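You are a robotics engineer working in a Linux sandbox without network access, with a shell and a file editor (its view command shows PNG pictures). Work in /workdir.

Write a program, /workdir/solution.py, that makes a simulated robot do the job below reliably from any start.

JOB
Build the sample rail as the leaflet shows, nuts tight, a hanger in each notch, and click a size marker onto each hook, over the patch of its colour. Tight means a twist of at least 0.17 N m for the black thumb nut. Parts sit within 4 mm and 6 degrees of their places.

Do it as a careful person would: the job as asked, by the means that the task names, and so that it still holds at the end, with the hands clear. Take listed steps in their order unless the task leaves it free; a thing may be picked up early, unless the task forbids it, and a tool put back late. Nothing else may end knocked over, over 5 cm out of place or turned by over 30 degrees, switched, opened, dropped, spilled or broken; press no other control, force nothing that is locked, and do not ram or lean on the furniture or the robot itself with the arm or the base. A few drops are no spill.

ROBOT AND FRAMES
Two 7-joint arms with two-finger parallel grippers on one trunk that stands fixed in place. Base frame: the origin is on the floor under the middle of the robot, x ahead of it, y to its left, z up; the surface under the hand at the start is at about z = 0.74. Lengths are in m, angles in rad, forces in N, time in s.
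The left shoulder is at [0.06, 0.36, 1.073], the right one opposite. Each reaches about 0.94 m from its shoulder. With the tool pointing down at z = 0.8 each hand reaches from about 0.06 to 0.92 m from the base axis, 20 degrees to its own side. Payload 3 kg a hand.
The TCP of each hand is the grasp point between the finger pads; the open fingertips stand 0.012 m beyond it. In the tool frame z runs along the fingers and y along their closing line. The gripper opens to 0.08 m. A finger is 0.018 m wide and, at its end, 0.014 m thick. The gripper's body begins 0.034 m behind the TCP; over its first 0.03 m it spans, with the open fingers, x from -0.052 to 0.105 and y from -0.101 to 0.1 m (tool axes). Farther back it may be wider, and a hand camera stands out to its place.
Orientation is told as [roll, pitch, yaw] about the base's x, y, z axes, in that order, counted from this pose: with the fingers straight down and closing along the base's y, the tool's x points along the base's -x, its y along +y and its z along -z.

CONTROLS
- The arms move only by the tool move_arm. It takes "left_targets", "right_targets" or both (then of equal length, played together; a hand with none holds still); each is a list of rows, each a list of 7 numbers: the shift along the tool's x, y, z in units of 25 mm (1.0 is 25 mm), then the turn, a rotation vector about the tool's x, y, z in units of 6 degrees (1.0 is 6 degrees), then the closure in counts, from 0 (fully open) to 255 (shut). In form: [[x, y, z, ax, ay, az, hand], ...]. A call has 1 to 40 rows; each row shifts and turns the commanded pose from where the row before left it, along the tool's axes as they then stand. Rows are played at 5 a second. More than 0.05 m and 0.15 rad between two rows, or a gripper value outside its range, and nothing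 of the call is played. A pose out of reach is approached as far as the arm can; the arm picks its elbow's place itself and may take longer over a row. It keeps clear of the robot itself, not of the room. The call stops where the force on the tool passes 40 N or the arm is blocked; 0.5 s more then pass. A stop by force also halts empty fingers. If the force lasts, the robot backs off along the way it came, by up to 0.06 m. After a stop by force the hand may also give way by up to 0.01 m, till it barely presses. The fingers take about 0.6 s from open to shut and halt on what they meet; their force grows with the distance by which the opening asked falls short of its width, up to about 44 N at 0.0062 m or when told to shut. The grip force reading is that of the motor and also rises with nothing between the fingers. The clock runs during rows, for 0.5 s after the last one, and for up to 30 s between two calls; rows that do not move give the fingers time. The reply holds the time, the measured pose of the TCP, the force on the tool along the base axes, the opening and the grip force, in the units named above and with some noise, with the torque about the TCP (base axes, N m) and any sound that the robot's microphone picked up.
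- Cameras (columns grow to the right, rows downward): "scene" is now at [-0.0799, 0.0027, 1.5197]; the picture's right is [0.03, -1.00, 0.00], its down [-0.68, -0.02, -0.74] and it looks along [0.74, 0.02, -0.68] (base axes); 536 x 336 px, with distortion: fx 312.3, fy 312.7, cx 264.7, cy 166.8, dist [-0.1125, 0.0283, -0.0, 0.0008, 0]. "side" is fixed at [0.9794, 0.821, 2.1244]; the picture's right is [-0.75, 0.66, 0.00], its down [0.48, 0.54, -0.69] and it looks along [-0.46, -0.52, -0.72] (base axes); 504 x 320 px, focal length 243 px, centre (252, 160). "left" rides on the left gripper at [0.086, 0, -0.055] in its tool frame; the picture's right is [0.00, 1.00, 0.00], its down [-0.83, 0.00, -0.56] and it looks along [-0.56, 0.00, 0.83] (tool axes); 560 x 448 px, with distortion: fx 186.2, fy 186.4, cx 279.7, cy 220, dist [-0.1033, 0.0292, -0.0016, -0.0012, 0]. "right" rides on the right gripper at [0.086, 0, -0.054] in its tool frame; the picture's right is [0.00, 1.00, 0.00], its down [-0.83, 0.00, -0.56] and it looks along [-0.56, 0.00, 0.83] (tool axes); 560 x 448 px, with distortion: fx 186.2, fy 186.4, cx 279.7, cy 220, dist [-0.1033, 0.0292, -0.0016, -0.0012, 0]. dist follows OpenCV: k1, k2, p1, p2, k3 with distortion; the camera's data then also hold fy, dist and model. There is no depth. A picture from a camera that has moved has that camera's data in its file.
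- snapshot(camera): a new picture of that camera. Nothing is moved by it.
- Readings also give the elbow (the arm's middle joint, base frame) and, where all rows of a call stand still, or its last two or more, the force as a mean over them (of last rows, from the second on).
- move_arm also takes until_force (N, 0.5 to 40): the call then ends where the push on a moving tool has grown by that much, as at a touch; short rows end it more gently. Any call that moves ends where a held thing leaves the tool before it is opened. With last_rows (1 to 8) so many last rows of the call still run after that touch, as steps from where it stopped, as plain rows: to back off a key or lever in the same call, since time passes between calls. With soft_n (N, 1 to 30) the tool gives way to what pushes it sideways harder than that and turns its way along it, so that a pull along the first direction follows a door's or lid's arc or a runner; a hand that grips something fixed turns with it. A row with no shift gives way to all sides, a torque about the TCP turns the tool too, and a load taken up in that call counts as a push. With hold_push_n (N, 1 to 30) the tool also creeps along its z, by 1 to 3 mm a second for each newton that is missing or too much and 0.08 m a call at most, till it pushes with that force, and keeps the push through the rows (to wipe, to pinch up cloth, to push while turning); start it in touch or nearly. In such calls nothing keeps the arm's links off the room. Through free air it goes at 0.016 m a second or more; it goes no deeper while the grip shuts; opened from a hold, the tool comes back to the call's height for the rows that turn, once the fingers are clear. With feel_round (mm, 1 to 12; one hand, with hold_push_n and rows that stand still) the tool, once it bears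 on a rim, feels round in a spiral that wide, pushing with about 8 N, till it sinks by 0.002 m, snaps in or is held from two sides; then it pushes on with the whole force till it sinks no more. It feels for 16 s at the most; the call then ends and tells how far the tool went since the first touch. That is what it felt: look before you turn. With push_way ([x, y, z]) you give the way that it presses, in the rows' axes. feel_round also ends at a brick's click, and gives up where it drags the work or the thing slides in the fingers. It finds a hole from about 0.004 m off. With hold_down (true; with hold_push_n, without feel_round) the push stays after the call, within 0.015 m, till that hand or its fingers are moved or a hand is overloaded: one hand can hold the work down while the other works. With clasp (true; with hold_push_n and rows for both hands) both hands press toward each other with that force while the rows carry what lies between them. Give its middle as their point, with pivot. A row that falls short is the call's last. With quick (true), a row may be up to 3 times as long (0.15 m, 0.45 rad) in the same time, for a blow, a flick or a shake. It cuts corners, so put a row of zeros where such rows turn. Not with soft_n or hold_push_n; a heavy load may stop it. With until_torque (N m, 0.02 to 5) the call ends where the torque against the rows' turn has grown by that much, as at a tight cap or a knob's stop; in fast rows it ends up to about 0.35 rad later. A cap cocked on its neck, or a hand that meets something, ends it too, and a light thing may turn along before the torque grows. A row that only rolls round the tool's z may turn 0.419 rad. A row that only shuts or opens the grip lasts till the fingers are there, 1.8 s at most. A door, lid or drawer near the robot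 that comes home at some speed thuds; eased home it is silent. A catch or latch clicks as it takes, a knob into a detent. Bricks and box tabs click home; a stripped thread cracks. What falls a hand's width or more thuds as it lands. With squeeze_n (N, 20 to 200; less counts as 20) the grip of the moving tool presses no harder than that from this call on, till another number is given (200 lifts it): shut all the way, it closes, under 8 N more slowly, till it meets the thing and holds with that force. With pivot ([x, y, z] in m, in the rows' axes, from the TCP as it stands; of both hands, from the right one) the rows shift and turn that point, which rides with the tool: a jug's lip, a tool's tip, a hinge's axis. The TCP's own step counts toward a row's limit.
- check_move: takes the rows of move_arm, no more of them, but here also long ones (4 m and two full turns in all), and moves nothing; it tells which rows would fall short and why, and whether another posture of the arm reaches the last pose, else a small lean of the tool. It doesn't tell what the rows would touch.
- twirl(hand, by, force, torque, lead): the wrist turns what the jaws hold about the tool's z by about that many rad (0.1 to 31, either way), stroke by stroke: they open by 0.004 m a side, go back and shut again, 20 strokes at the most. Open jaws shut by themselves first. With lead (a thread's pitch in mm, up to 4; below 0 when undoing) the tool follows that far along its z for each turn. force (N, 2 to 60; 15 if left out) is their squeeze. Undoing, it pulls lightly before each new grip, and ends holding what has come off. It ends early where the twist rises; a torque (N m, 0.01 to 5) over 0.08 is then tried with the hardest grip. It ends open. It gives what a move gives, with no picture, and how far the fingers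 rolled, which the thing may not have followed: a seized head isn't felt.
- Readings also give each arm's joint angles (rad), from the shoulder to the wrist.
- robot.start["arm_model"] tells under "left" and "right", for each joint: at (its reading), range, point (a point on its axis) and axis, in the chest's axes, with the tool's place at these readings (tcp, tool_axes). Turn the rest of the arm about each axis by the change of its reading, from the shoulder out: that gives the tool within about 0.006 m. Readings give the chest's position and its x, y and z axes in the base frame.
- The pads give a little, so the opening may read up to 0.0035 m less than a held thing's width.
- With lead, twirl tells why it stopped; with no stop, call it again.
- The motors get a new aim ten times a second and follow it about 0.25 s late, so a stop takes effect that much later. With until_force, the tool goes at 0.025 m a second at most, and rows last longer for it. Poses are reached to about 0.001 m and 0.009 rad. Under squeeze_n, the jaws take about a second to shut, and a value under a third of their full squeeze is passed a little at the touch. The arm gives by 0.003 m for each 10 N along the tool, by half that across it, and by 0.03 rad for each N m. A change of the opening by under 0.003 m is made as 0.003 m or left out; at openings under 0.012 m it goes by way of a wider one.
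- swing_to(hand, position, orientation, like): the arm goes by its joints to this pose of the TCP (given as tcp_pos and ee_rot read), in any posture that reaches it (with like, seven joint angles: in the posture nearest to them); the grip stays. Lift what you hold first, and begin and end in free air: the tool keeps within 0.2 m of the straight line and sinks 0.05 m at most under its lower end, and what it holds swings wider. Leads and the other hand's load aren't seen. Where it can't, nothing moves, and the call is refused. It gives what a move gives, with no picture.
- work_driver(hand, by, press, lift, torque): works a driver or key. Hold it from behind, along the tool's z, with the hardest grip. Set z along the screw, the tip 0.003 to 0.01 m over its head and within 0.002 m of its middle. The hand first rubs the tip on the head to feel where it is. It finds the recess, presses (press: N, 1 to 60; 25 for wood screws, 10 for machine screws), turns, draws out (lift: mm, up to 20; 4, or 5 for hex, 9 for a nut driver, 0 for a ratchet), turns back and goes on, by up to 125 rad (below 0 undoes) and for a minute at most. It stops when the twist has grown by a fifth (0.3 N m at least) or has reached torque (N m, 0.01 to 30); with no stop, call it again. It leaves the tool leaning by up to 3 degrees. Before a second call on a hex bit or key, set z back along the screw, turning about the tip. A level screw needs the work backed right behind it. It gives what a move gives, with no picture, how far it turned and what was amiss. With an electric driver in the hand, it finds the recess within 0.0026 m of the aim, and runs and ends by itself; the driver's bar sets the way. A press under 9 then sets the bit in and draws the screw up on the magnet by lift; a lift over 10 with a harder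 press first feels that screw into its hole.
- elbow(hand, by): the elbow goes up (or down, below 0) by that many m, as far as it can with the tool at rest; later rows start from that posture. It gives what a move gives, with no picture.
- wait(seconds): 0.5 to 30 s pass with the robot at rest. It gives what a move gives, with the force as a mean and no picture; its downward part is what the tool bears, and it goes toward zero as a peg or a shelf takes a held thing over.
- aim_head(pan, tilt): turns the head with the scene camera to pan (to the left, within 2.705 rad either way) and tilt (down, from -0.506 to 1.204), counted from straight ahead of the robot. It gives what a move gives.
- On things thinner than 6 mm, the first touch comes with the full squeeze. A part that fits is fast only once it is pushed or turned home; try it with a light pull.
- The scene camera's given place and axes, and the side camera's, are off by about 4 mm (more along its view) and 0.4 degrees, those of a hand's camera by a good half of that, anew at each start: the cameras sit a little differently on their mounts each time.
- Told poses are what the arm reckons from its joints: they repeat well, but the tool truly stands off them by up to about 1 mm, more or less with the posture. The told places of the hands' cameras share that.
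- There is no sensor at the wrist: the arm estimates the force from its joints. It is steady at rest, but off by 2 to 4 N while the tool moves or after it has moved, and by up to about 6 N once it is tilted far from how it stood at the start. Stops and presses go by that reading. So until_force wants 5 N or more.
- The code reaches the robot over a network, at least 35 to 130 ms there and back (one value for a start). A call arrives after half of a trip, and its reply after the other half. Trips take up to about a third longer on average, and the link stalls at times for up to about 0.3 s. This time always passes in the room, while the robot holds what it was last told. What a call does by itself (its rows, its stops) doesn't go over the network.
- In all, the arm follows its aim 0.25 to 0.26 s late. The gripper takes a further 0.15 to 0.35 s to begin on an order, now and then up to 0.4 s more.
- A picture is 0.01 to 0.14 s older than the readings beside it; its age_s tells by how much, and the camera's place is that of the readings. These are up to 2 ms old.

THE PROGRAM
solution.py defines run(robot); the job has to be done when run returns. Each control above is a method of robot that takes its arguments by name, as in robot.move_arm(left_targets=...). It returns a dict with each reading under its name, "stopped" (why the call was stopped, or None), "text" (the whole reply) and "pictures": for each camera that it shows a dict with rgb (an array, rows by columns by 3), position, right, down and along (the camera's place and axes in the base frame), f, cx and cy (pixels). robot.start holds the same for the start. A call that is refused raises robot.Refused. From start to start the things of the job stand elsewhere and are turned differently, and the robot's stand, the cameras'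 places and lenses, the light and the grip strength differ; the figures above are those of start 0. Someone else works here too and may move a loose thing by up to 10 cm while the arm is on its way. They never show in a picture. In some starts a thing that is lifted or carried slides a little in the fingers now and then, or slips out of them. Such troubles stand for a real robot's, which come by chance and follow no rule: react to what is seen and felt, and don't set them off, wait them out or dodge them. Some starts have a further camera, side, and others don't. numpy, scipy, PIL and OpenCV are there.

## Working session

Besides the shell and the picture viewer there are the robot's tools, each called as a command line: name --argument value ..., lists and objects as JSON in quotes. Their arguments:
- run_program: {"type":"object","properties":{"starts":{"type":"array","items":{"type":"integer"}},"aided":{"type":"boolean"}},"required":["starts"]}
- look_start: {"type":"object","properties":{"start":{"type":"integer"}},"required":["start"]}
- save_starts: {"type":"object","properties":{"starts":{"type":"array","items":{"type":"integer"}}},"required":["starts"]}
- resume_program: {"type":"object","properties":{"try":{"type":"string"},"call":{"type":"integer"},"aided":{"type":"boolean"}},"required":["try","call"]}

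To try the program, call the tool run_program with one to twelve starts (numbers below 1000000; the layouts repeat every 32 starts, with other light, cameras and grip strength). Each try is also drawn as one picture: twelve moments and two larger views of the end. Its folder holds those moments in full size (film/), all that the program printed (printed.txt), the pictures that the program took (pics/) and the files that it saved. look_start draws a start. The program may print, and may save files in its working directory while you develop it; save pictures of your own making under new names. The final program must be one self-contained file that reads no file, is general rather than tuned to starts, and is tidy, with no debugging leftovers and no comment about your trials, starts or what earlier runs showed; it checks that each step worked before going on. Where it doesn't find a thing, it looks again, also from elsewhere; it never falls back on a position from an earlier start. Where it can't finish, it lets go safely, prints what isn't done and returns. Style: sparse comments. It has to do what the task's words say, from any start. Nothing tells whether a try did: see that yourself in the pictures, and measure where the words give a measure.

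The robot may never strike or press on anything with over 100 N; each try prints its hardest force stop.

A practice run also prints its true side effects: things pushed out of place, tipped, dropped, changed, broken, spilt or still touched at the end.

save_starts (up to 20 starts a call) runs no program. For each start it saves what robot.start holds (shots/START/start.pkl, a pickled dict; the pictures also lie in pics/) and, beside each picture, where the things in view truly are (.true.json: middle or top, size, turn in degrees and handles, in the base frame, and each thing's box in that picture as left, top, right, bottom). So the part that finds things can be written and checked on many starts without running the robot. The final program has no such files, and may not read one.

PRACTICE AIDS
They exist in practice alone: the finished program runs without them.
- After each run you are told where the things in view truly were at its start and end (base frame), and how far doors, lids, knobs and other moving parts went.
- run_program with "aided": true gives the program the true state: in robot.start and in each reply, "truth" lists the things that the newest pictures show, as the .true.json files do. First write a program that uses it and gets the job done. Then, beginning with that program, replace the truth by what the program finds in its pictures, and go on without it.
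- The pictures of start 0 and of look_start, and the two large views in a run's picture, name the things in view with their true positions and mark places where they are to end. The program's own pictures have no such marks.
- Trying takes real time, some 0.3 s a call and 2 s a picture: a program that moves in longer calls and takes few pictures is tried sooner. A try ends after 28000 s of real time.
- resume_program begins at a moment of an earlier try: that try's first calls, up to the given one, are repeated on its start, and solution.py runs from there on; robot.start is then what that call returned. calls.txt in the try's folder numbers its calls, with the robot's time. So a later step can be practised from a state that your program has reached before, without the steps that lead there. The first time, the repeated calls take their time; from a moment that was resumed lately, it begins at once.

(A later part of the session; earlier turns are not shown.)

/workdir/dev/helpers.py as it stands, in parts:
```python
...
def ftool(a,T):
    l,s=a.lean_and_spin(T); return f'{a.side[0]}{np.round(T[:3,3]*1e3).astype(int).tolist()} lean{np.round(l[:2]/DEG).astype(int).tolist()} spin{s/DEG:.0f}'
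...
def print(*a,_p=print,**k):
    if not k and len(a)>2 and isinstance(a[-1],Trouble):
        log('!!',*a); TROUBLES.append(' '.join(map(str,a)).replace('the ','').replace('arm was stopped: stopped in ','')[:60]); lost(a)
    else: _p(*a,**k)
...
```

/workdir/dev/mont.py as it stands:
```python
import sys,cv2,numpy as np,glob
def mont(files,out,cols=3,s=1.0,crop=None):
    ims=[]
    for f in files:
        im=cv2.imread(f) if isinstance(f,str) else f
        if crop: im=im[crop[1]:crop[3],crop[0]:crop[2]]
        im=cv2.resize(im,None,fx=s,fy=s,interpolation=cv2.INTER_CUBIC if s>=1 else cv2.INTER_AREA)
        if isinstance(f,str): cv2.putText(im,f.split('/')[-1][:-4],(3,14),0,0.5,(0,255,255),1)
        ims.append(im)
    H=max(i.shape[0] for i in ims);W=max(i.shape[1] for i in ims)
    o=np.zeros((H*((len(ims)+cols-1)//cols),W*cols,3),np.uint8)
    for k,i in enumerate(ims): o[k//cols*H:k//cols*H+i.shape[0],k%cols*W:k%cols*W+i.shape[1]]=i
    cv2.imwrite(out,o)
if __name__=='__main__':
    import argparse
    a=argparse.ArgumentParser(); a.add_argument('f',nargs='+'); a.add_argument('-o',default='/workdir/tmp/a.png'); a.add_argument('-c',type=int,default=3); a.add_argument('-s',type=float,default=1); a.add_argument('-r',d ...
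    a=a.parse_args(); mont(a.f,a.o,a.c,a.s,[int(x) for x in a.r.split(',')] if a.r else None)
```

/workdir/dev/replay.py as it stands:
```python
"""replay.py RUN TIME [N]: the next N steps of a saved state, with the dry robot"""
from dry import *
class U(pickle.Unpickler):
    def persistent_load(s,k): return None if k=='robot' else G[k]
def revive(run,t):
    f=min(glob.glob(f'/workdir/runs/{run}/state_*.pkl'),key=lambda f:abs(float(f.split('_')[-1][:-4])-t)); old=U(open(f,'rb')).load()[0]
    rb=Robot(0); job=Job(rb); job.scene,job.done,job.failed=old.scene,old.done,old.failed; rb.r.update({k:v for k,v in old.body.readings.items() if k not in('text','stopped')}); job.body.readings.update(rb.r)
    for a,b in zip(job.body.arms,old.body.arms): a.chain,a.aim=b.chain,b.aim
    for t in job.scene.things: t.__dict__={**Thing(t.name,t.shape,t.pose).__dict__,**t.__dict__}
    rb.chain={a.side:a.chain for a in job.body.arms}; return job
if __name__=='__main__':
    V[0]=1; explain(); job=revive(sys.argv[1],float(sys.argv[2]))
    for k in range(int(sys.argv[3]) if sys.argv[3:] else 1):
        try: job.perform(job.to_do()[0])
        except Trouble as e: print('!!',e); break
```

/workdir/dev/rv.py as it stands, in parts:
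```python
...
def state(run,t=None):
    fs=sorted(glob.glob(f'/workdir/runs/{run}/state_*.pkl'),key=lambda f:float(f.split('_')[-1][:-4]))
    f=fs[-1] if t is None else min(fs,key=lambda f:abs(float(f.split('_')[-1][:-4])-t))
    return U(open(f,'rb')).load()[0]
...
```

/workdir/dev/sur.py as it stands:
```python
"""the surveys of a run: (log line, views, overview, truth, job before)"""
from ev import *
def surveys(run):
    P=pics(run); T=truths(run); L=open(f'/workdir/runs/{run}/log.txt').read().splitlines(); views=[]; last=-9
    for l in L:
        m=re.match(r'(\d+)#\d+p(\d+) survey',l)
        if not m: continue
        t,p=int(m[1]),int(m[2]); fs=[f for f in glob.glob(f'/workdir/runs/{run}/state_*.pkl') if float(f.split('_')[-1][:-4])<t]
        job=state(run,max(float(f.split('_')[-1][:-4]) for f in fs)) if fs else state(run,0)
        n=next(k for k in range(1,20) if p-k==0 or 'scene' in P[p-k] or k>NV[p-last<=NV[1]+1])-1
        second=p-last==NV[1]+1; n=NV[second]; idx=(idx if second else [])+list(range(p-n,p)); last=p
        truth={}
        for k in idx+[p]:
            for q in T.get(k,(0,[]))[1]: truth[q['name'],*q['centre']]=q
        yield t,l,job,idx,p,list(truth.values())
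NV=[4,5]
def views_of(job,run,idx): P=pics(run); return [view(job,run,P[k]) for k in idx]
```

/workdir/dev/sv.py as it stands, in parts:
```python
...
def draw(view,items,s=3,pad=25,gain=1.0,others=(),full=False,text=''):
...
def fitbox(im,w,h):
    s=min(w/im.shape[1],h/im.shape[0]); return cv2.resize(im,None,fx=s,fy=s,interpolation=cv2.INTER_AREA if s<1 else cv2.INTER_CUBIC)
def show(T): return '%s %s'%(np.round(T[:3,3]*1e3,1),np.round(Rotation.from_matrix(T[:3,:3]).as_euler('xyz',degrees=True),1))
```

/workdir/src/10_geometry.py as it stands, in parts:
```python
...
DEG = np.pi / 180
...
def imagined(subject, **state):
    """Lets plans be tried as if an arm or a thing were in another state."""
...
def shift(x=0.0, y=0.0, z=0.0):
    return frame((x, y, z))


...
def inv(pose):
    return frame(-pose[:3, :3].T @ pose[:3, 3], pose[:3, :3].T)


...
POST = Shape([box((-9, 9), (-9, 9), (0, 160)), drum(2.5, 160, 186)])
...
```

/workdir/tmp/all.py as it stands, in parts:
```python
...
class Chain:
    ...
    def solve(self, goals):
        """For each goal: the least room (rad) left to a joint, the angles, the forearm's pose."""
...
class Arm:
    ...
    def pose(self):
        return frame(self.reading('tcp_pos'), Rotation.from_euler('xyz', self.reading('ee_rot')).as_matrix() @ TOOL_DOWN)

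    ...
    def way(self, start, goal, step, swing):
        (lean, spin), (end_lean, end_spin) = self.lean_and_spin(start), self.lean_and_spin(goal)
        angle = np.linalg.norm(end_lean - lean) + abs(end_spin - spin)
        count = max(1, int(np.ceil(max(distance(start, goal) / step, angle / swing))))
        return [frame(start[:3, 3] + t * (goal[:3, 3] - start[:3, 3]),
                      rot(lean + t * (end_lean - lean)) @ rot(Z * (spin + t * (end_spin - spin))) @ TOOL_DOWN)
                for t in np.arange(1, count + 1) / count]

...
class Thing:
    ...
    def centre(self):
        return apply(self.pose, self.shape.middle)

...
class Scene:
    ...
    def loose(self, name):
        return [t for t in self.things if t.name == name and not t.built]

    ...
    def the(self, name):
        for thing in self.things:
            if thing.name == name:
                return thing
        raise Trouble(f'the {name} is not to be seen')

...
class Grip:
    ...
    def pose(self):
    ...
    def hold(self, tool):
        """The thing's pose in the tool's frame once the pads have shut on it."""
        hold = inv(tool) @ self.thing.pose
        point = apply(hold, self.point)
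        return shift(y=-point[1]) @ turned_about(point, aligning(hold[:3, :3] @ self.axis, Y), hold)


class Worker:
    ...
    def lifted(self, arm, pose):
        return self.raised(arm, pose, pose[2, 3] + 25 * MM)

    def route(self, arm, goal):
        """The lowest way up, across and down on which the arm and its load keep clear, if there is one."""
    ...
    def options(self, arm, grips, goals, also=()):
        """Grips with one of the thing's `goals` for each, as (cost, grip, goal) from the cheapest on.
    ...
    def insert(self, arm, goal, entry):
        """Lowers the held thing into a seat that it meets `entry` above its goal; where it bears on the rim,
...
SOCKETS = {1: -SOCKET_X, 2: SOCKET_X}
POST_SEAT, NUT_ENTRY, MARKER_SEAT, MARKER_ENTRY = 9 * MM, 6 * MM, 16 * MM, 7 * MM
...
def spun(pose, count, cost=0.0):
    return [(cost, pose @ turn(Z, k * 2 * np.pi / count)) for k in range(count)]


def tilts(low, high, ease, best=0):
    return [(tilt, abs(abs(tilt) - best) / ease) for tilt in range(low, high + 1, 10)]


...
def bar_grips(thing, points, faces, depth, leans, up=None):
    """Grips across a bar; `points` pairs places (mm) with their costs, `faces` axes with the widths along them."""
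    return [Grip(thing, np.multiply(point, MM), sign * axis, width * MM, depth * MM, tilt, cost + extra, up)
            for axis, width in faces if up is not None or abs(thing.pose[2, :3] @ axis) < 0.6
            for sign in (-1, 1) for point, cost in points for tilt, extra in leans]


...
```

```bash
cd /workdir && cat > tmp/t3.py <<'EOF'
from replay import *
job=revive('021_start213',366); a=job.body.arms[1]; print(a.chain.low,a.chain.high)
S=job.scene; foot=S.the('foot'); seat=foot.pose@shift(SOCKETS[2],0,POST_SEAT); post=S.loose('post')[0]
grips = bar_grips(post, [(Z * 146, 0), (Z * 120, 1), (Z * 95, 2)], [(X, 18), (Y, 18)], 8, tilts(-30, 30, 15, 10))
for c,g,goal in itertools.islice(job.options(a,grips,lambda g:spun(seat,4)),6):
    t=goal@inv(g.hold(g.pose)); r,q,_=a.chain.solve([t,shift(z=.05)@t]); print(round(c,2),g.point,g.tilt/DEG,ftool(a,g.pose),ftool(a,t),r,q[1])
c,g,goal=next(job.options(a,grips,lambda g:spun(seat,4))); h=g.hold(g.pose)
with imagined(a,aim=job.lifted(a,g.pose),grip=g,hold=h):
    W=[a.aim,*job.route(a,shift(z=.05)@goal@inv(h))]
for p,q in zip(W,W[1:]):
    P=a.way(p,q,.048,.145); r,Q,_=a.chain.solve(P); print(ftool(a,q),len(P)); print(np.c_[r,Q][::3].round(2))
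EOF
cd dev && python ../tmp/t3.py 2>&1 || (cp ../tmp/t3.py t3.py && python t3.py; rm t3.py)
```

```text
Traceback (most recent call last):
  File "/workdir/dev/../tmp/t3.py", line 1, in <module>
    from replay import *
ModuleNotFoundError: No module named 'replay'
[-2.8623 -1.7279 -2.8623  0.5    -2.3    -0.35   -3.6477] [2.8623 1.7279 2.8623 3.0369 2.3    3.1241 2.0769]
1.67 [0.    0.    0.146] -10.0 r[772, -297, 773] lean[0, -10] spin-1 r[663, 176, 895] lean[1, -100] spin0 [0.0813 0.0593] [ 1.4314  1.0848 -0.7587  1.4548 -1.7432  0.8895 -3.5885]
2.7 [0.    0.    0.146] -10.0 r[772, -297, 773] lean[0, 10] spin179 r[663, 176, 895] lean[0, -80] spin180 [0.508  0.4957] [ 1.0807  0.8226 -0.3075  1.4871 -1.8043  0.7874 -0.742 ]
3.27 [0.    0.    0.146] 10.0 r[772, -297, 773] lean[0, -10] spin179 r[663, 176, 895] lean[1, -100] spin180 [0.3325 0.2881] [ 1.1569  0.9355 -0.3476  1.4745 -2.0119  1.1142 -0.512 ]
3.42 [0.   0.   0.12] 10.0 r[746, -297, 773] lean[0, -10] spin179 r[663, 176, 869] lean[1, -100] spin180 [0.361  0.3096] [ 1.1704  0.9972 -0.3676  1.4427 -1.9904  1.1155 -0.4856]
3.63 [0.    0.    0.095] 29.999999999999996 r[721, -297, 775] lean[0, 30] spin-1 r[668, 168, 844] lean[60, 0] spin90 [0.711  0.8219] [ 0.3862  0.906   0.3229  1.3845  1.2214  0.655  -2.0019]
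3.84 [0.    0.    0.146] 0.0 r[772, -297, 772] lean[0, 0] spin179 r[664, 176, 895] lean[1, -90] spin180 [0.3969 0.3667] [ 1.1171  0.8715 -0.3226  1.485  -1.9333  0.9466 -0.6086]
r[772, -297, 1158] lean[0, -10] spin-1 8
[[ 0.93  0.09  0.72 -0.01  1.67 -0.02  0.58  0.12]
 [ 1.14  0.09  0.51 -0.    1.64 -0.02  0.82  0.11]
 [ 0.95  0.09  0.41 -0.    1.45 -0.02  1.11  0.11]]
r[663, 176, 1158] lean[1, -100] spin0 11
[[ 1.05  0.16  0.29 -0.01  1.55 -0.06  0.99  0.19]
 [ 0.79  0.39  0.18 -0.05  1.87 -0.54  0.44  0.76]
 [ 0.25  0.65  0.25 -0.13  1.79 -1.57  0.47  1.83]
 [-0.2   0.98  0.45 -0.21  1.63 -1.99  0.88  2.28]]
r[663, 176, 945] lean[1, -100] spin0 5
[[-0.23  1.11  0.62 -0.3   1.55 -2.03  1.03 -3.88]
 [-0.01  1.3   0.9  -0.55  1.5  -1.91  0.99 -3.66]]
```

```bash
cd /workdir && cat > tmp/t4.py <<'EOF'
import sys; sys.path.insert(0,'/workdir/dev')
from sur import *
run='021_start213'; t,l,job,idx,p,truth=[x for x in surveys(run) if x[0]>440][0]
V=views_of(job,run,idx); S=state(run,469).scene; post=S.loose('post')[0]; print(show(post.pose))
for k,v in enumerate(V[2:]): cv2.imwrite(f'/workdir/tmp/f{k}.png',fitbox(draw(v,[(POST,post.pose)],2,full=True),640,500))
EOF
python tmp/t4.py; python dev/mont.py tmp/f0.png tmp/f1.png -c 2
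```

```text
[ 564.6 -581.5  750.3] [-73.6  85.9 -73.1]
```

View /workdir/tmp/a.png

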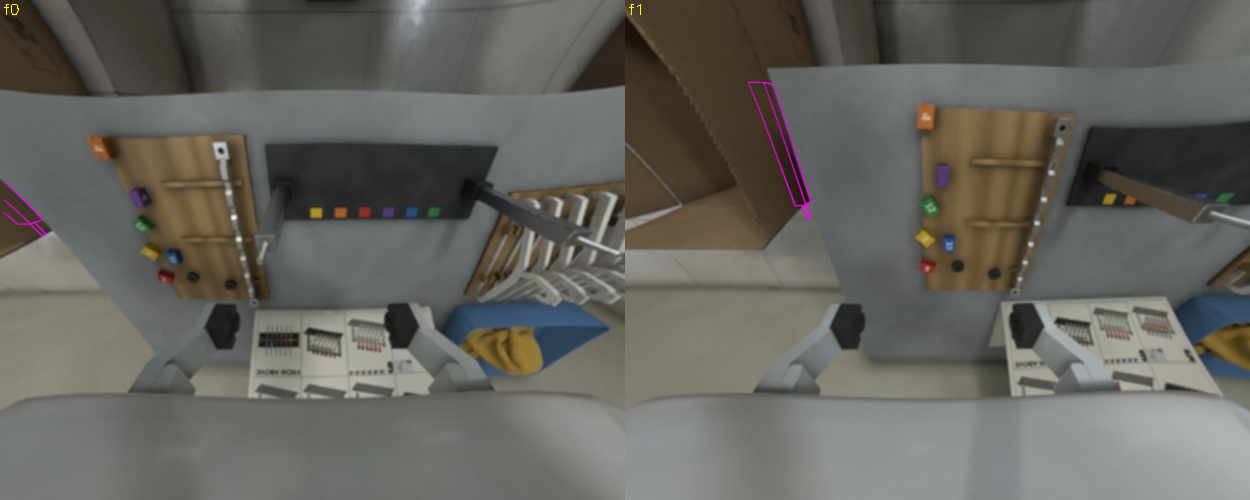

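```bash
cd /workdir && f(){ sed -E 's/ +/ /g; s/stopped in row/row/; s/; the commanded pose[^"]*//' | cut -c1-${1:-190}; }; grep -A14 "DROP hanger" runs/021_start206/log.txt | f 170; grep -A12 -m1 "^1003\|^1001" runs/021_start206/calls.txt | head -0; echo; grep -B12 -A3 "!! marker 2" runs/021_start210/log.txt | f; echo; grep -B14 "!! marker 1" runs/021_start211/log.txt | f | head -40
```

```text
1003#349p78 DROP hanger from [721.9, 191.5, 863.1] [0.1, 0.0, -11.1] at [724.6, 122.9, 1098.3] [-3.4, -5.7, 31.0] truth [([642, 164, 808], -6.0, 15)]
1016#356p79 !! hanger 0 - there is no clear way for the left arm
1022#361p80 !! hanger 0 - there is no clear way for the left arm
1028#366p81 !! hanger 0 - there is no clear way for the left arm
1034#371p82 !! hanger 0 - there is no clear way for the left arm
1034#371p82 !! SKIP hanger 0
1042#376p83 !! hanger 1 - there is no clear way for the left arm
1049#381p84 !! hanger 1 - there is no clear way for the left arm
1055#386p85 !! hanger 1 - there is no clear way for the left arm
1062#391p86 !! hanger 1 - there is no clear way for the left arm
1069#396p87 !! hanger 1 - there is no clear way for the left arm
1069#396p87 !! SKIP hanger 1
1077#401p88 !! hanger 2 - there is no clear way for the left arm
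1083#406p89 !! hanger 2 - there is no clear way for the left arm
1090#411p90 !! hanger 2 - there is no clear way for the left arm

2006#843p208 swing left [0.099, -0.452, -0.41, 2.473, -0.194, 1.094, -0.185]
2010#845p209 hold [0.73 0.71] gap15.4 d[0.0, 0.0, 0.0][0.0, 0.0, 0.0] orange [655, -4, 973] err[-1.0, -0.3, -0.1] y-178.8 t0.1 /y1 t0 | before [-1.0, -0.3, -0.1]
2010#845p209 refine 3 s0.69 hanger [656, -5, 871] err[-0.3, 0.3, -1.4] y-178.8 t0.0 /y-179 t0
2015#848p209 ["row 8 (right hand): the force on the tool changed by as much as was asked"] [[-0.5, -1.0, 0.2]]
2015#848p209 insert [0. 0.] [0.7 0.7 3.2] [-0.5 -1. 0.2] [ 0.11 -0.11 0.15]
2018#852p209 ['heard: snap'] [[-1.4, -1.7, 16.2]]
2020#853p209 press 19 [0.5 0.3 2. ] [-0.1 -1.7 2. ] heard: snap
2023#857p210 refine 1 s0.67 c1.0 orange [658, -4, 938] err[1.3, -0.1, -2.1] y-178.9 t0.6 /y1 t0
2025#858p210 == marker 2 cpu325 [-0.4, -0.3]
2026#859p210 swing left [0.099, -0.452, -0.41, 2.473, -0.194, 1.094, -0.185]
2032#862p211 swing left [0.099, -0.452, -0.41, 2.473, -0.194, 1.094, -0.185]
2035#864p212 refit 2 s0.00 c0.0 red [835, -355, 757] err[0.4, -65.7, -1.0] y179.2 t2.9 /y-14 t0
2035#864p212 !! marker 2 - the red is not where it should be
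2036#865p212 swing left [0.099, -0.452, -0.41, 2.473, -0.194, 1.094, -0.185]
2044#868p212 swing right [-0.648, -0.433, 0.279, 2.475, 0.131, 1.084, -0.457]
2053#875p214 swing left [0.105, -0.452, -0.412, 2.47, -0.202, 1.1, -0.178]

1584#680p147 ["row 7 (right hand): the force on the tool changed by as much as was asked"] [[1.7, 0.6, 1.1]]
1585#682p148 hold [0.72 0.72] gap15.6 d[0.0, 0.0, 0.0][0.0, 0.0, 0.0] orange [640, -105, 948] err[-0.8, 0.1, 0.4] y176.9 t0.4 /y-3 t2 | before [-0.8, 0.1, 0.4]
1591#687p148 ["row 7 (right hand): the force on the tool changed by as much as was asked"] [[0.6, 1.5, 2.2]]
1592#689p149 hold [0.75 0.74] gap15.6 d[0.0, 0.0, 0.0][0.0, 0.0, 0.0] orange [643, -104, 949] err[-0.8, 0.4, 0.6] y176.9 t0.3 /y-3 t2 | before [-0.8, 0.4, 0.6]
1595#692p149 ["row 5 (right hand): the force on the tool changed by as much as was asked"] [[0.6, 1.8, -0.6]]
1596#694p150 hold [0.72 0.73] gap15.6 d[0.0, 0.0, 0.0][0.0, 0.0, 0.0] orange [636, -104, 950] err[-0.8, -0.6, 0.6] y176.8 t0.2 /y-3 t2 | before [-0.8, -0.6, 0.6]
1601#699p150 ["row 5 (right hand): the force on the tool changed by as much as was asked"] [[-0.2, 0.7, 0.0]]
1602#701p151 hold [0.7 0.7] gap15.6 d[0.0, 0.0, 0.0][0.0, 0.0, 0.0] orange [642, -102, 949] err[-0.0, 0.4, 0.6] y176.5 t0.3 /y-3 t2 | before [-0.0, 0.4, 0.6]
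1605#703p151 ["row 7 (right hand): the force on the tool changed by as much as was asked"] [[1.1, 1.3, 1.4]]
1606#705p152 hold [0.74 0.73] gap15.6 d[0.0, 0.0, 0.0][0.0, 0.0, 0.0] orange [637, -105, 949] err[-0.5, -0.2, -0.1] y176.8 t0.2 /y-3 t2 | before [-0.5, -0.2, -0.1]
1611#710p152 ["row 8 (right hand): the force on the tool changed by as much as was asked"] [[-0.2, 0.0, 2.1]]
1612#712p153 hold [0.73 0.73] gap15.6 d[0.0, 0.0, 0.0][0.0, 0.0, 0.0] orange [641, -106, 948] err[-0.5, 0.3, 0.3] y176.3 t0.2 /y-4 t2 | before [-0.5, 0.3, 0.3]
1614#714p153 ["row 5 (right hand): the force on the tool changed by as much as was asked"] [[1.7, 1.0, 0.6]]
1615#716p154 hold [0.71 0.72] gap15.6 d[0.0, 0.0, 0.0][0.0, 0.0, 0.0] orange [638, -102, 949] err[-0.5, 0.3, 0.5] y176.8 t0.3 /y-3 t2 | before [-0.5, 0.3, 0.5]
1615#716p154 !! marker 1 - the orange does not go into its seat
1622#719p155 hold [0.72 0.72] gap15.6 d[0.0, 0.0, 0.0][0.0, 0.0, 0.0] orange [619, -443, 788] err[-0.1, 0.1, 0.6] y177.3 t0.3 /y-3 t2 | before [-0.1, 0.1, 0.6]
1642#733p157 swing left [0.061, -0.44, -0.374, 2.466, -0.176, 1.1, -0.202]
1646#736p158 swing left [0.061, -0.44, -0.374, 2.466, -0.176, 1.1, -0.202]
1651#740p160 survey 0.547 foot[642, -46, 760] leaf[1030, -115, 870] boar[757, -375, 748] rack[749, 264, 744] pegs[749, 264, 757] oran[618, -443, 759] red[836, -453, 758] purp[678, -468, 756]
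1663#741p160 == marker 1 cpu211 [-0.4, -0.1]
1664#742p160 swing left [0.033, -0.436, -0.349, 2.468, -0.164, 1.096, -0.213]
1670#746p162 refit 2 s0.00 c0.0 orange [618, -443, 759] err[-12.6, -55.4, 0.6] y177.8 t7.4 /y3 t0
1670#746p162 !! marker 1 - the orange is not where it should be
--
2135#1032p225 ["row 9 (right hand): the force on the tool changed by as much as was asked"] [[1.5, 1.2, 0.9]]
2136#1034p226 hold [0.72 0.71] gap15.6 d[0.0, 0.0, 0.0][0.0, 0.0, 0.0] orange [640, -107, 950] err[-0.4, -0.0, 0.6] y176.3 t0.3 /y-4 t2 | before [-0.4, -0.0, 0.6]
2141#1039p226 ["row 5 (right hand): the force on the tool changed by as much as was asked"] [[1.6, 1.2, 0.8]]
2142#1041p227 hold [0.71 0.72] gap15.6 d[0.0, 0.0, 0.0][0.0, 0.0, 0.0] orange [643, -105, 950] err[-0.7, -0.3, 0.7] y176.3 t0.4 /y-4 t3 | before [-0.7, -0.3, 0.7]
2147#1046p227 ["row 6 (right hand): the force on the tool changed by as much as was asked"] [[1.4, 0.4, 2.1]]
2148#1048p228 hold [0.72 0.72] gap15.6 d[0.0, 0.0, 0.0][0.0, 0.0, 0.0] orange [636, -104, 950] err[-1.0, -0.0, 0.8] y176.3 t0.2 /y-4 t2 | before [-1.0, -0.0, 0.8]
2152#1053p228 ["row 4 (right hand): the force on the tool changed by as much as was asked"] [[0.3, 0.6, 0.2]]
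2153#1055p229 hold [0.74 0.72] gap15.6 d[0.0, 0.0, 0.0][0.0, 0.0, 0.0] orange [642, -103, 950] err[-0.9, 0.5, -0.2] y176.3 t0.1 /y-4 t2 | before [-0.9, 0.5, -0.2]
2158#1060p229 ["row 4 (right hand): the force on the tool changed by as much as was asked"] [[0.6, 1.1, 0.4]]
2159#1062p230 hold [0.72 0.72] gap15.6 d[0.0, 0.0, 0.0][0.0, 0.0, 0.0] orange [638, -107, 950] err[-0.2, -0.0, 0.7] y176.3 t0.1 /y-4 t2 | before [-0.2, -0.0, 0.7]
2165#1067p230 ["row 9 (right hand): the force on the tool changed by as much as was asked"] [[-0.7, 1.6, 1.1]]
2166#1069p231 hold [0.73 0.73] gap15.6 d[0.0, 0.0, 0.0][0.0, 0.0, 0.0] orange [641, -106, 949] err[-0.7, 0.6, 0.1] y175.8 t0.1 /y-4 t2 | before [-0.7, 0.6, 0.1]
2170#1074p231 ["row 4 (right hand): the force on the tool changed by as much as was asked"] [[0.6, 0.5, 0.8]]
2171#1076p232 hold [0.7 0.69] gap15.6 d[0.0, 0.0, 0.0][0.0, 0.0, 0.0] orange [637, -103, 950] err[-0.9, 0.1, 0.5] y176.3 t0.6 /y-4 t2 | before [-0.9, 0.1, 0.5]
2171#1076p232 !! marker 1 - the orange does not go into its seat
```

```bash
cd /workdir && f(){ sed -E 's/ +/ /g; s/stopped in row/row/; s/; the commanded pose[^"]*//; s/the force on the tool changed by as much as was asked/F/; s/ \| before.*//' | cut -c1-${1:-170}; }; L=runs/021_start211/log.txt; grep -A12 -m1 "== marker 1" $L | grep -v swing | f; echo ...; awk -F'#' '$1>2195 && $1<2420' $L | grep -v "swing\|survey" | f | head -48
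```

```text
1521#632p137 == marker 1 cpu193 [-0.3, 0.4]
1529#636p139 refit 2 s0.68 c0.9 orange [620, -444, 758] err[-0.8, 0.1, 0.0] y177.2 t0.0 /y-2 t0
1538#640p141 refit 2 s0.66 hanger [641, -104, 869] err[-0.2, 0.0, -3.0] y176.8 t0.6 /y177 t0
1544#643p142 refine 3 s0.70 c0.9 orange [620, -444, 758] err[-1.0, 0.1, 0.0] y177.4 t0.0 /y-2 t0
1548#646p142 grasp gap15.6 24.4 r[620, -443, 763] lean[0, 0] spin-2
1550#647p142 picked [-0. -1. -0.] [0. 0. 0.] tilt0 -> r[640, -103, 942] lean[0, 0] spin-3 cpu1.2
1554#649p143 hold [0.75 0.61] gap15.6 d[-0.6, -0.0, -0.4][0.0, 2.1, -0.0] orange [640, -103, 971] err[-0.3, 0.3, 0.1] y177.0 t2.2 /y-3 t0
1554#649p143 refine 3 s0.68 hanger [640, -104, 869] err[-0.8, 0.0, -3.2] y176.8 t0.4 /y177 t0
1561#654p143 ["row 7 (right hand): F"] [[1.0, 0.8, 2.3]]
1562#656p144 hold [0.74 0.74] gap15.6 d[0.0, 0.0, 0.0][0.0, 0.0, 0.0] orange [640, -103, 949] err[0.1, -0.1, 0.7] y176.9 t0.2 /y-3 t2
1566#660p144 ["row 8 (right hand): F"] [[0.7, 0.0, 1.7]]
1567#662p145 hold [0.73 0.73] gap15.6 d[0.0, 0.0, 0.0][0.0, 0.0, 0.0] orange [642, -104, 948] err[0.1, 0.4, 0.2] y176.9 t0.2 /y-3 t2
1572#667p145 ["row 7 (right hand): F"] [[0.4, 1.1, 0.1]]
...
2216#1101p238 == marker 1 cpu286 [-0.4, -0.1]
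2225#1107p240 refit 2 s0.66 c0.9 orange [631, -388, 758] err[-0.2, -0.3, 0.0] y-178.1 t0.0 /y2 t0
2234#1111p242 refit 2 s0.68 hanger [640, -106, 871] err[-0.8, -0.5, -1.1] y176.1 t0.3 /y176 t0
2241#1114p243 refine 3 s0.68 c0.9 orange [631, -388, 758] err[-0.5, -0.4, 0.0] y-177.9 t0.0 /y2 t0
2245#1117p243 grasp gap15.6 24.7 r[631, -388, 764] lean[0, 0] spin2
2246#1118p243 picked [-0. -1. -0.] [0. 0. 0.] tilt0 -> r[640, -106, 944] lean[0, 0] spin176 cpu1.0
2253#1120p244 hold [0.68 0.64] gap15.6 d[0.0, 0.0, 0.0][0.0, 0.0, 0.0] orange [640, -106, 974] err[0.9, -0.1, -0.5] y-4.0 t0.3 /y176 t0
2253#1120p244 refine 3 s0.68 hanger [641, -106, 871] err[-0.4, -0.2, -1.5] y176.4 t0.3 /y176 t0
2258#1123p244 ["row 9 (right hand): F"] [[1.0, 0.8, 1.0]]
2258#1123p244 insert [0. 0.] [ 0.6 -0.3 3.2] [1. 0.8 1. ] [ 0.05 0.12 -0.23]
2263#1128p244 ['heard: snap'] [[0.8, 0.2, 17.8]]
2264#1129p244 press 19 [0.4 0.4 1.9] [1.2 1. 1.8] heard: snap
2268#1133p245 refine 1 s0.65 c0.9 orange [640, -106, 939] err[-1.4, 0.4, -1.2] y175.8 t2.5 /y176 t0
2269#1134p245 == review cpu290 [-0.3, 0.3]
2278#1138p247 refit 2 s0.55 nut [634, -193, 928] err[-0.1, -0.2, -0.8] y0.0 t2.1 /y126 t0
2278#1138p247 refine 2 s0.66 foot [641, -47, 760] err[-1.9, -1.5, 0.5] y86.6 t0.0 /y87 t0
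2278#1138p247 straighten 1 False [-146.9 -1.5 188.2]
2288#1143p249 refit 2 s0.60 nut [652, 102, 928] err[-0.5, 0.1, -0.8] y0.0 t2.7 /y96 t0
2288#1143p249 refine 2 s0.68 foot [642, -46, 760] err[-0.9, -0.5, 0.5] y86.7 t0.0 /y87 t0
2288#1143p249 straighten 2 False [147.9 -0.8 188.2]
2295#1147p251 refine 1 s0.72 hanger [638, -145, 872] err[-0.5, -0.6, -0.3] y176.6 t0.6 /y177 t0
2295#1148p252 refine 1 s0.64 c0.9 yellow [639, -145, 939] err[1.0, -1.4, -1.3] y176.2 t0.2 /y-3 t0
2295#1149p253 refine 1 s0.75 hanger [640, -104, 872] err[-1.2, 2.0, -0.1] y176.3 t2.5 /y176 t0
2295#1150p254 refine 1 s0.66 c0.9 orange [641, -106, 939] err[-0.2, -0.0, -0.6] y175.1 t1.2 /y176 t0
2301#1154p256 refine 2 s0.62 c0.9 orange [641, -106, 939] err[-0.5, 0.1, -0.6] y174.5 t1.1 /y176 t0
2301#1154p256 !! review - the orange is not where it should be
2364#1183p267 == marker 1 cpu316 [-0.2, 0.1]
2364#1184p268 refine 1 s0.59 c1.0 orange [641, -103, 938] err[-0.1, 2.9, -1.7] y175.9 t1.5 /y176 t0
2379#1194p268 press 31 [0.3 0.5 2.3] [0.8 0.8 1.2] 
2383#1197p268 == review cpu317 [-0.2, 0.4]
2390#1201p270 refit 2 s0.53 nut [634, -194, 929] err[-0.5, -0.8, -0.5] y0.0 t1.8 /y126 t0
2390#1201p270 refine 2 s0.63 foot [641, -47, 760] err[-1.6, -1.9, 0.5] y86.7 t0.0 /y87 t0
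2390#1201p270 straighten 1 False [-147.1 -0.6 188.5]
2399#1206p272 refit 2 s0.61 nut [651, 102, 929] err[-0.7, 0.2, -0.5] y0.0 t2.7 /y96 t0
2399#1206p272 refine 2 s0.68 foot [642, -45, 760] err[-0.8, -0.4, 0.5] y86.6 t0.0 /y87 t0
2399#1206p272 straighten 2 False [147.8 -0.4 188.5]
2406#1210p274 refine 1 s0.69 hanger [637, -145, 872] err[-0.8, -0.6, -0.2] y176.6 t0.5 /y177 t0
2406#1211p275 refine 1 s0.65 c0.9 yellow [639, -145, 939] err[0.7, -1.4, -1.4] y176.6 t0.3 /y-3 t0
2406#1212p276 refine 1 s0.75 hanger [639, -105, 872] err[-1.8, 0.4, -0.3] y176.1 t1.8 /y176 t0
2406#1213p277 refine 1 s0.65 c1.0 orange [640, -106, 939] err[-0.6, -0.7, -0.6] y175.3 t1.1 /y176 t0
2412#1217p279 refine 2 s0.64 c1.0 orange [641, -105, 939] err[-0.4, -0.3, -1.0] y174.8 t0.4 /y176 t0
2412#1218p280 refine 1 s0.86 hanger [642, -63, 872] err[-1.2, 0.8, -0.1] y179.1 t6.0 /y177 t0
2412#1219p281 refine 1 s0.68 c0.9 red [643, -64, 939] err[0.1, -0.2, -1.3] y176.7 t0.7 /y177 t0
2418#1223p283 refine 2 s0.65 c0.9 red [643, -64, 939] err[-0.4, -0.3, -0.8] y176.5 t0.6 /y177 t0
2418#1223p283 !! review - the red is not where it should be
```

```bash
cd /workdir && f(){ sed -E 's/ +/ /g; s/stopped in row/row/; s/; the commanded pose[^"]*//; s/the force on the tool changed by as much as was asked/F/; s/ \| before.*//' | cut -c1-${1:-170}; }; L=runs/021_start203/log.txt; grep -E "==|hanger \[6[34][0-9], -11" $L | grep -B1 "hanger \[" | grep -v "^--" | f | head; grep -A16 -m1 "^1107" $L | grep -v "swing\|survey" | f; echo; for d in runs/021_*; do grep "judge hanger" $d/log.txt | awk '{printf "%s/%s ", $(NF-1), $NF}'; echo; done; cat > tmp/t5.py <<'EOF'
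import sys; sys.path.insert(0,'/workdir/dev')
from replay import *
job=revive('021_start206',1000); a=job.body.arms[0]; S=job.scene
print([(t.name,np.round(t.centre*1e3)) for t in S.things if t.centre[2]>.9])
EOF
python tmp/t5.py; sed -n '345,358p' runs/021_start206/calls.txt
```

```text
1010#376p74 == hanger 0 cpu81 [0.4, -0.3]
1062#404p79 refine 1 s0.83 hanger [641, -114, 872] err[0.9, -0.8, 0.3] y-177.4 t0.2 /y-178 t0
1976#889p193 == marker 0 cpu301 [-0.4, -0.4]
2038#929p201 refit 2 s0.75 hanger [641, -113, 871] err[-0.4, 0.8, -0.9] y172.7 t0.2 /y173 t0
2056#940p203 refine 3 s0.76 hanger [641, -113, 871] err[-0.5, 0.8, -0.8] y172.7 t0.2 /y173 t0
1107#426p83 DROP hanger from [730.5, 227.3, 864.6] [0.3, -0.0, -18.4] at [722.8, -58.9, 1101.6] [-3.6, 28.7, 174.5] truth [([752, -74, 747], 148.0, 93)]
1158#449p88 == hanger 1 cpu102 [-0.4, -0.3]
1166#455p90 refit 2 s0.63 rail [636, -13, 918] err[-0.3, 0.6, 0.3] y92.2 t0.0 /y92 t0
1174#461p92 refit 2 s0.70 hanger [751, -72, 749] err[-0.7, 1.8, 1.6] y147.7 t91.0 /y148 t93
1174#461p92 handover hanger [723.8, -115.7, 747.7] [-91.0, -2.7, 147.7]
1174#461p92 !! hanger 1 - no grip on the hanger will do

0/0 0/0 0/0 0/0 0/0 0/0 
0/0 0/0 1/0 1/0 1/0 0/0 
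9/0 9/0 0/0 0/0 0/0 0/0 
0/0 0/0 0/0 1/0 0/0 0/0 
176/15 176/15 176/15 176/15 176/15 176/15 
0/0 1/0 0/0 0/0 0/0 0/0 
0/0 0/0 0/0 0/0 0/0 0/0 
0/0 0/0 0/0 0/0 0/0 0/0 
0/0 1/0 0/0 0/0 0/0 0/0 
167/0 167/0 167/0 167/0 167/0 167/0 
0/0 0/0 0/0 0/0 0/0 0/0 
0/0 0/0 0/0 0/0 0/0 0/0 
[('rail', array([652., -13., 918.])), ('nut', array([ 648., -161.,  929.])), ('nut', array([655., 136., 928.]))]
345 996.3 s move_arm
346 999.7 s move_arm
347 1000.9 s move_arm
348 1003.0 s wait
349 1003.0 s snapshot
350 1004.4 s move_arm
351 1005.2 s move_arm
352 1010.9 s move_arm
353 1012.4 s move_arm
354 1013.4 s move_arm
355 1015.6 s move_arm
356 1015.7 s snapshot
357 1017.6 s move_arm
358 1018.5 s move_arm
```

```bash
cd /workdir && wc -l src/*.py
```

```text
   248 src/10_geometry.py
   155 src/20_views.py
   207 src/25_finding.py
   186 src/30_arms.py
   260 src/40_scene.py
   418 src/50_handling.py
    97 src/60_foot.py
   441 src/70_job.py
  2012 total
```

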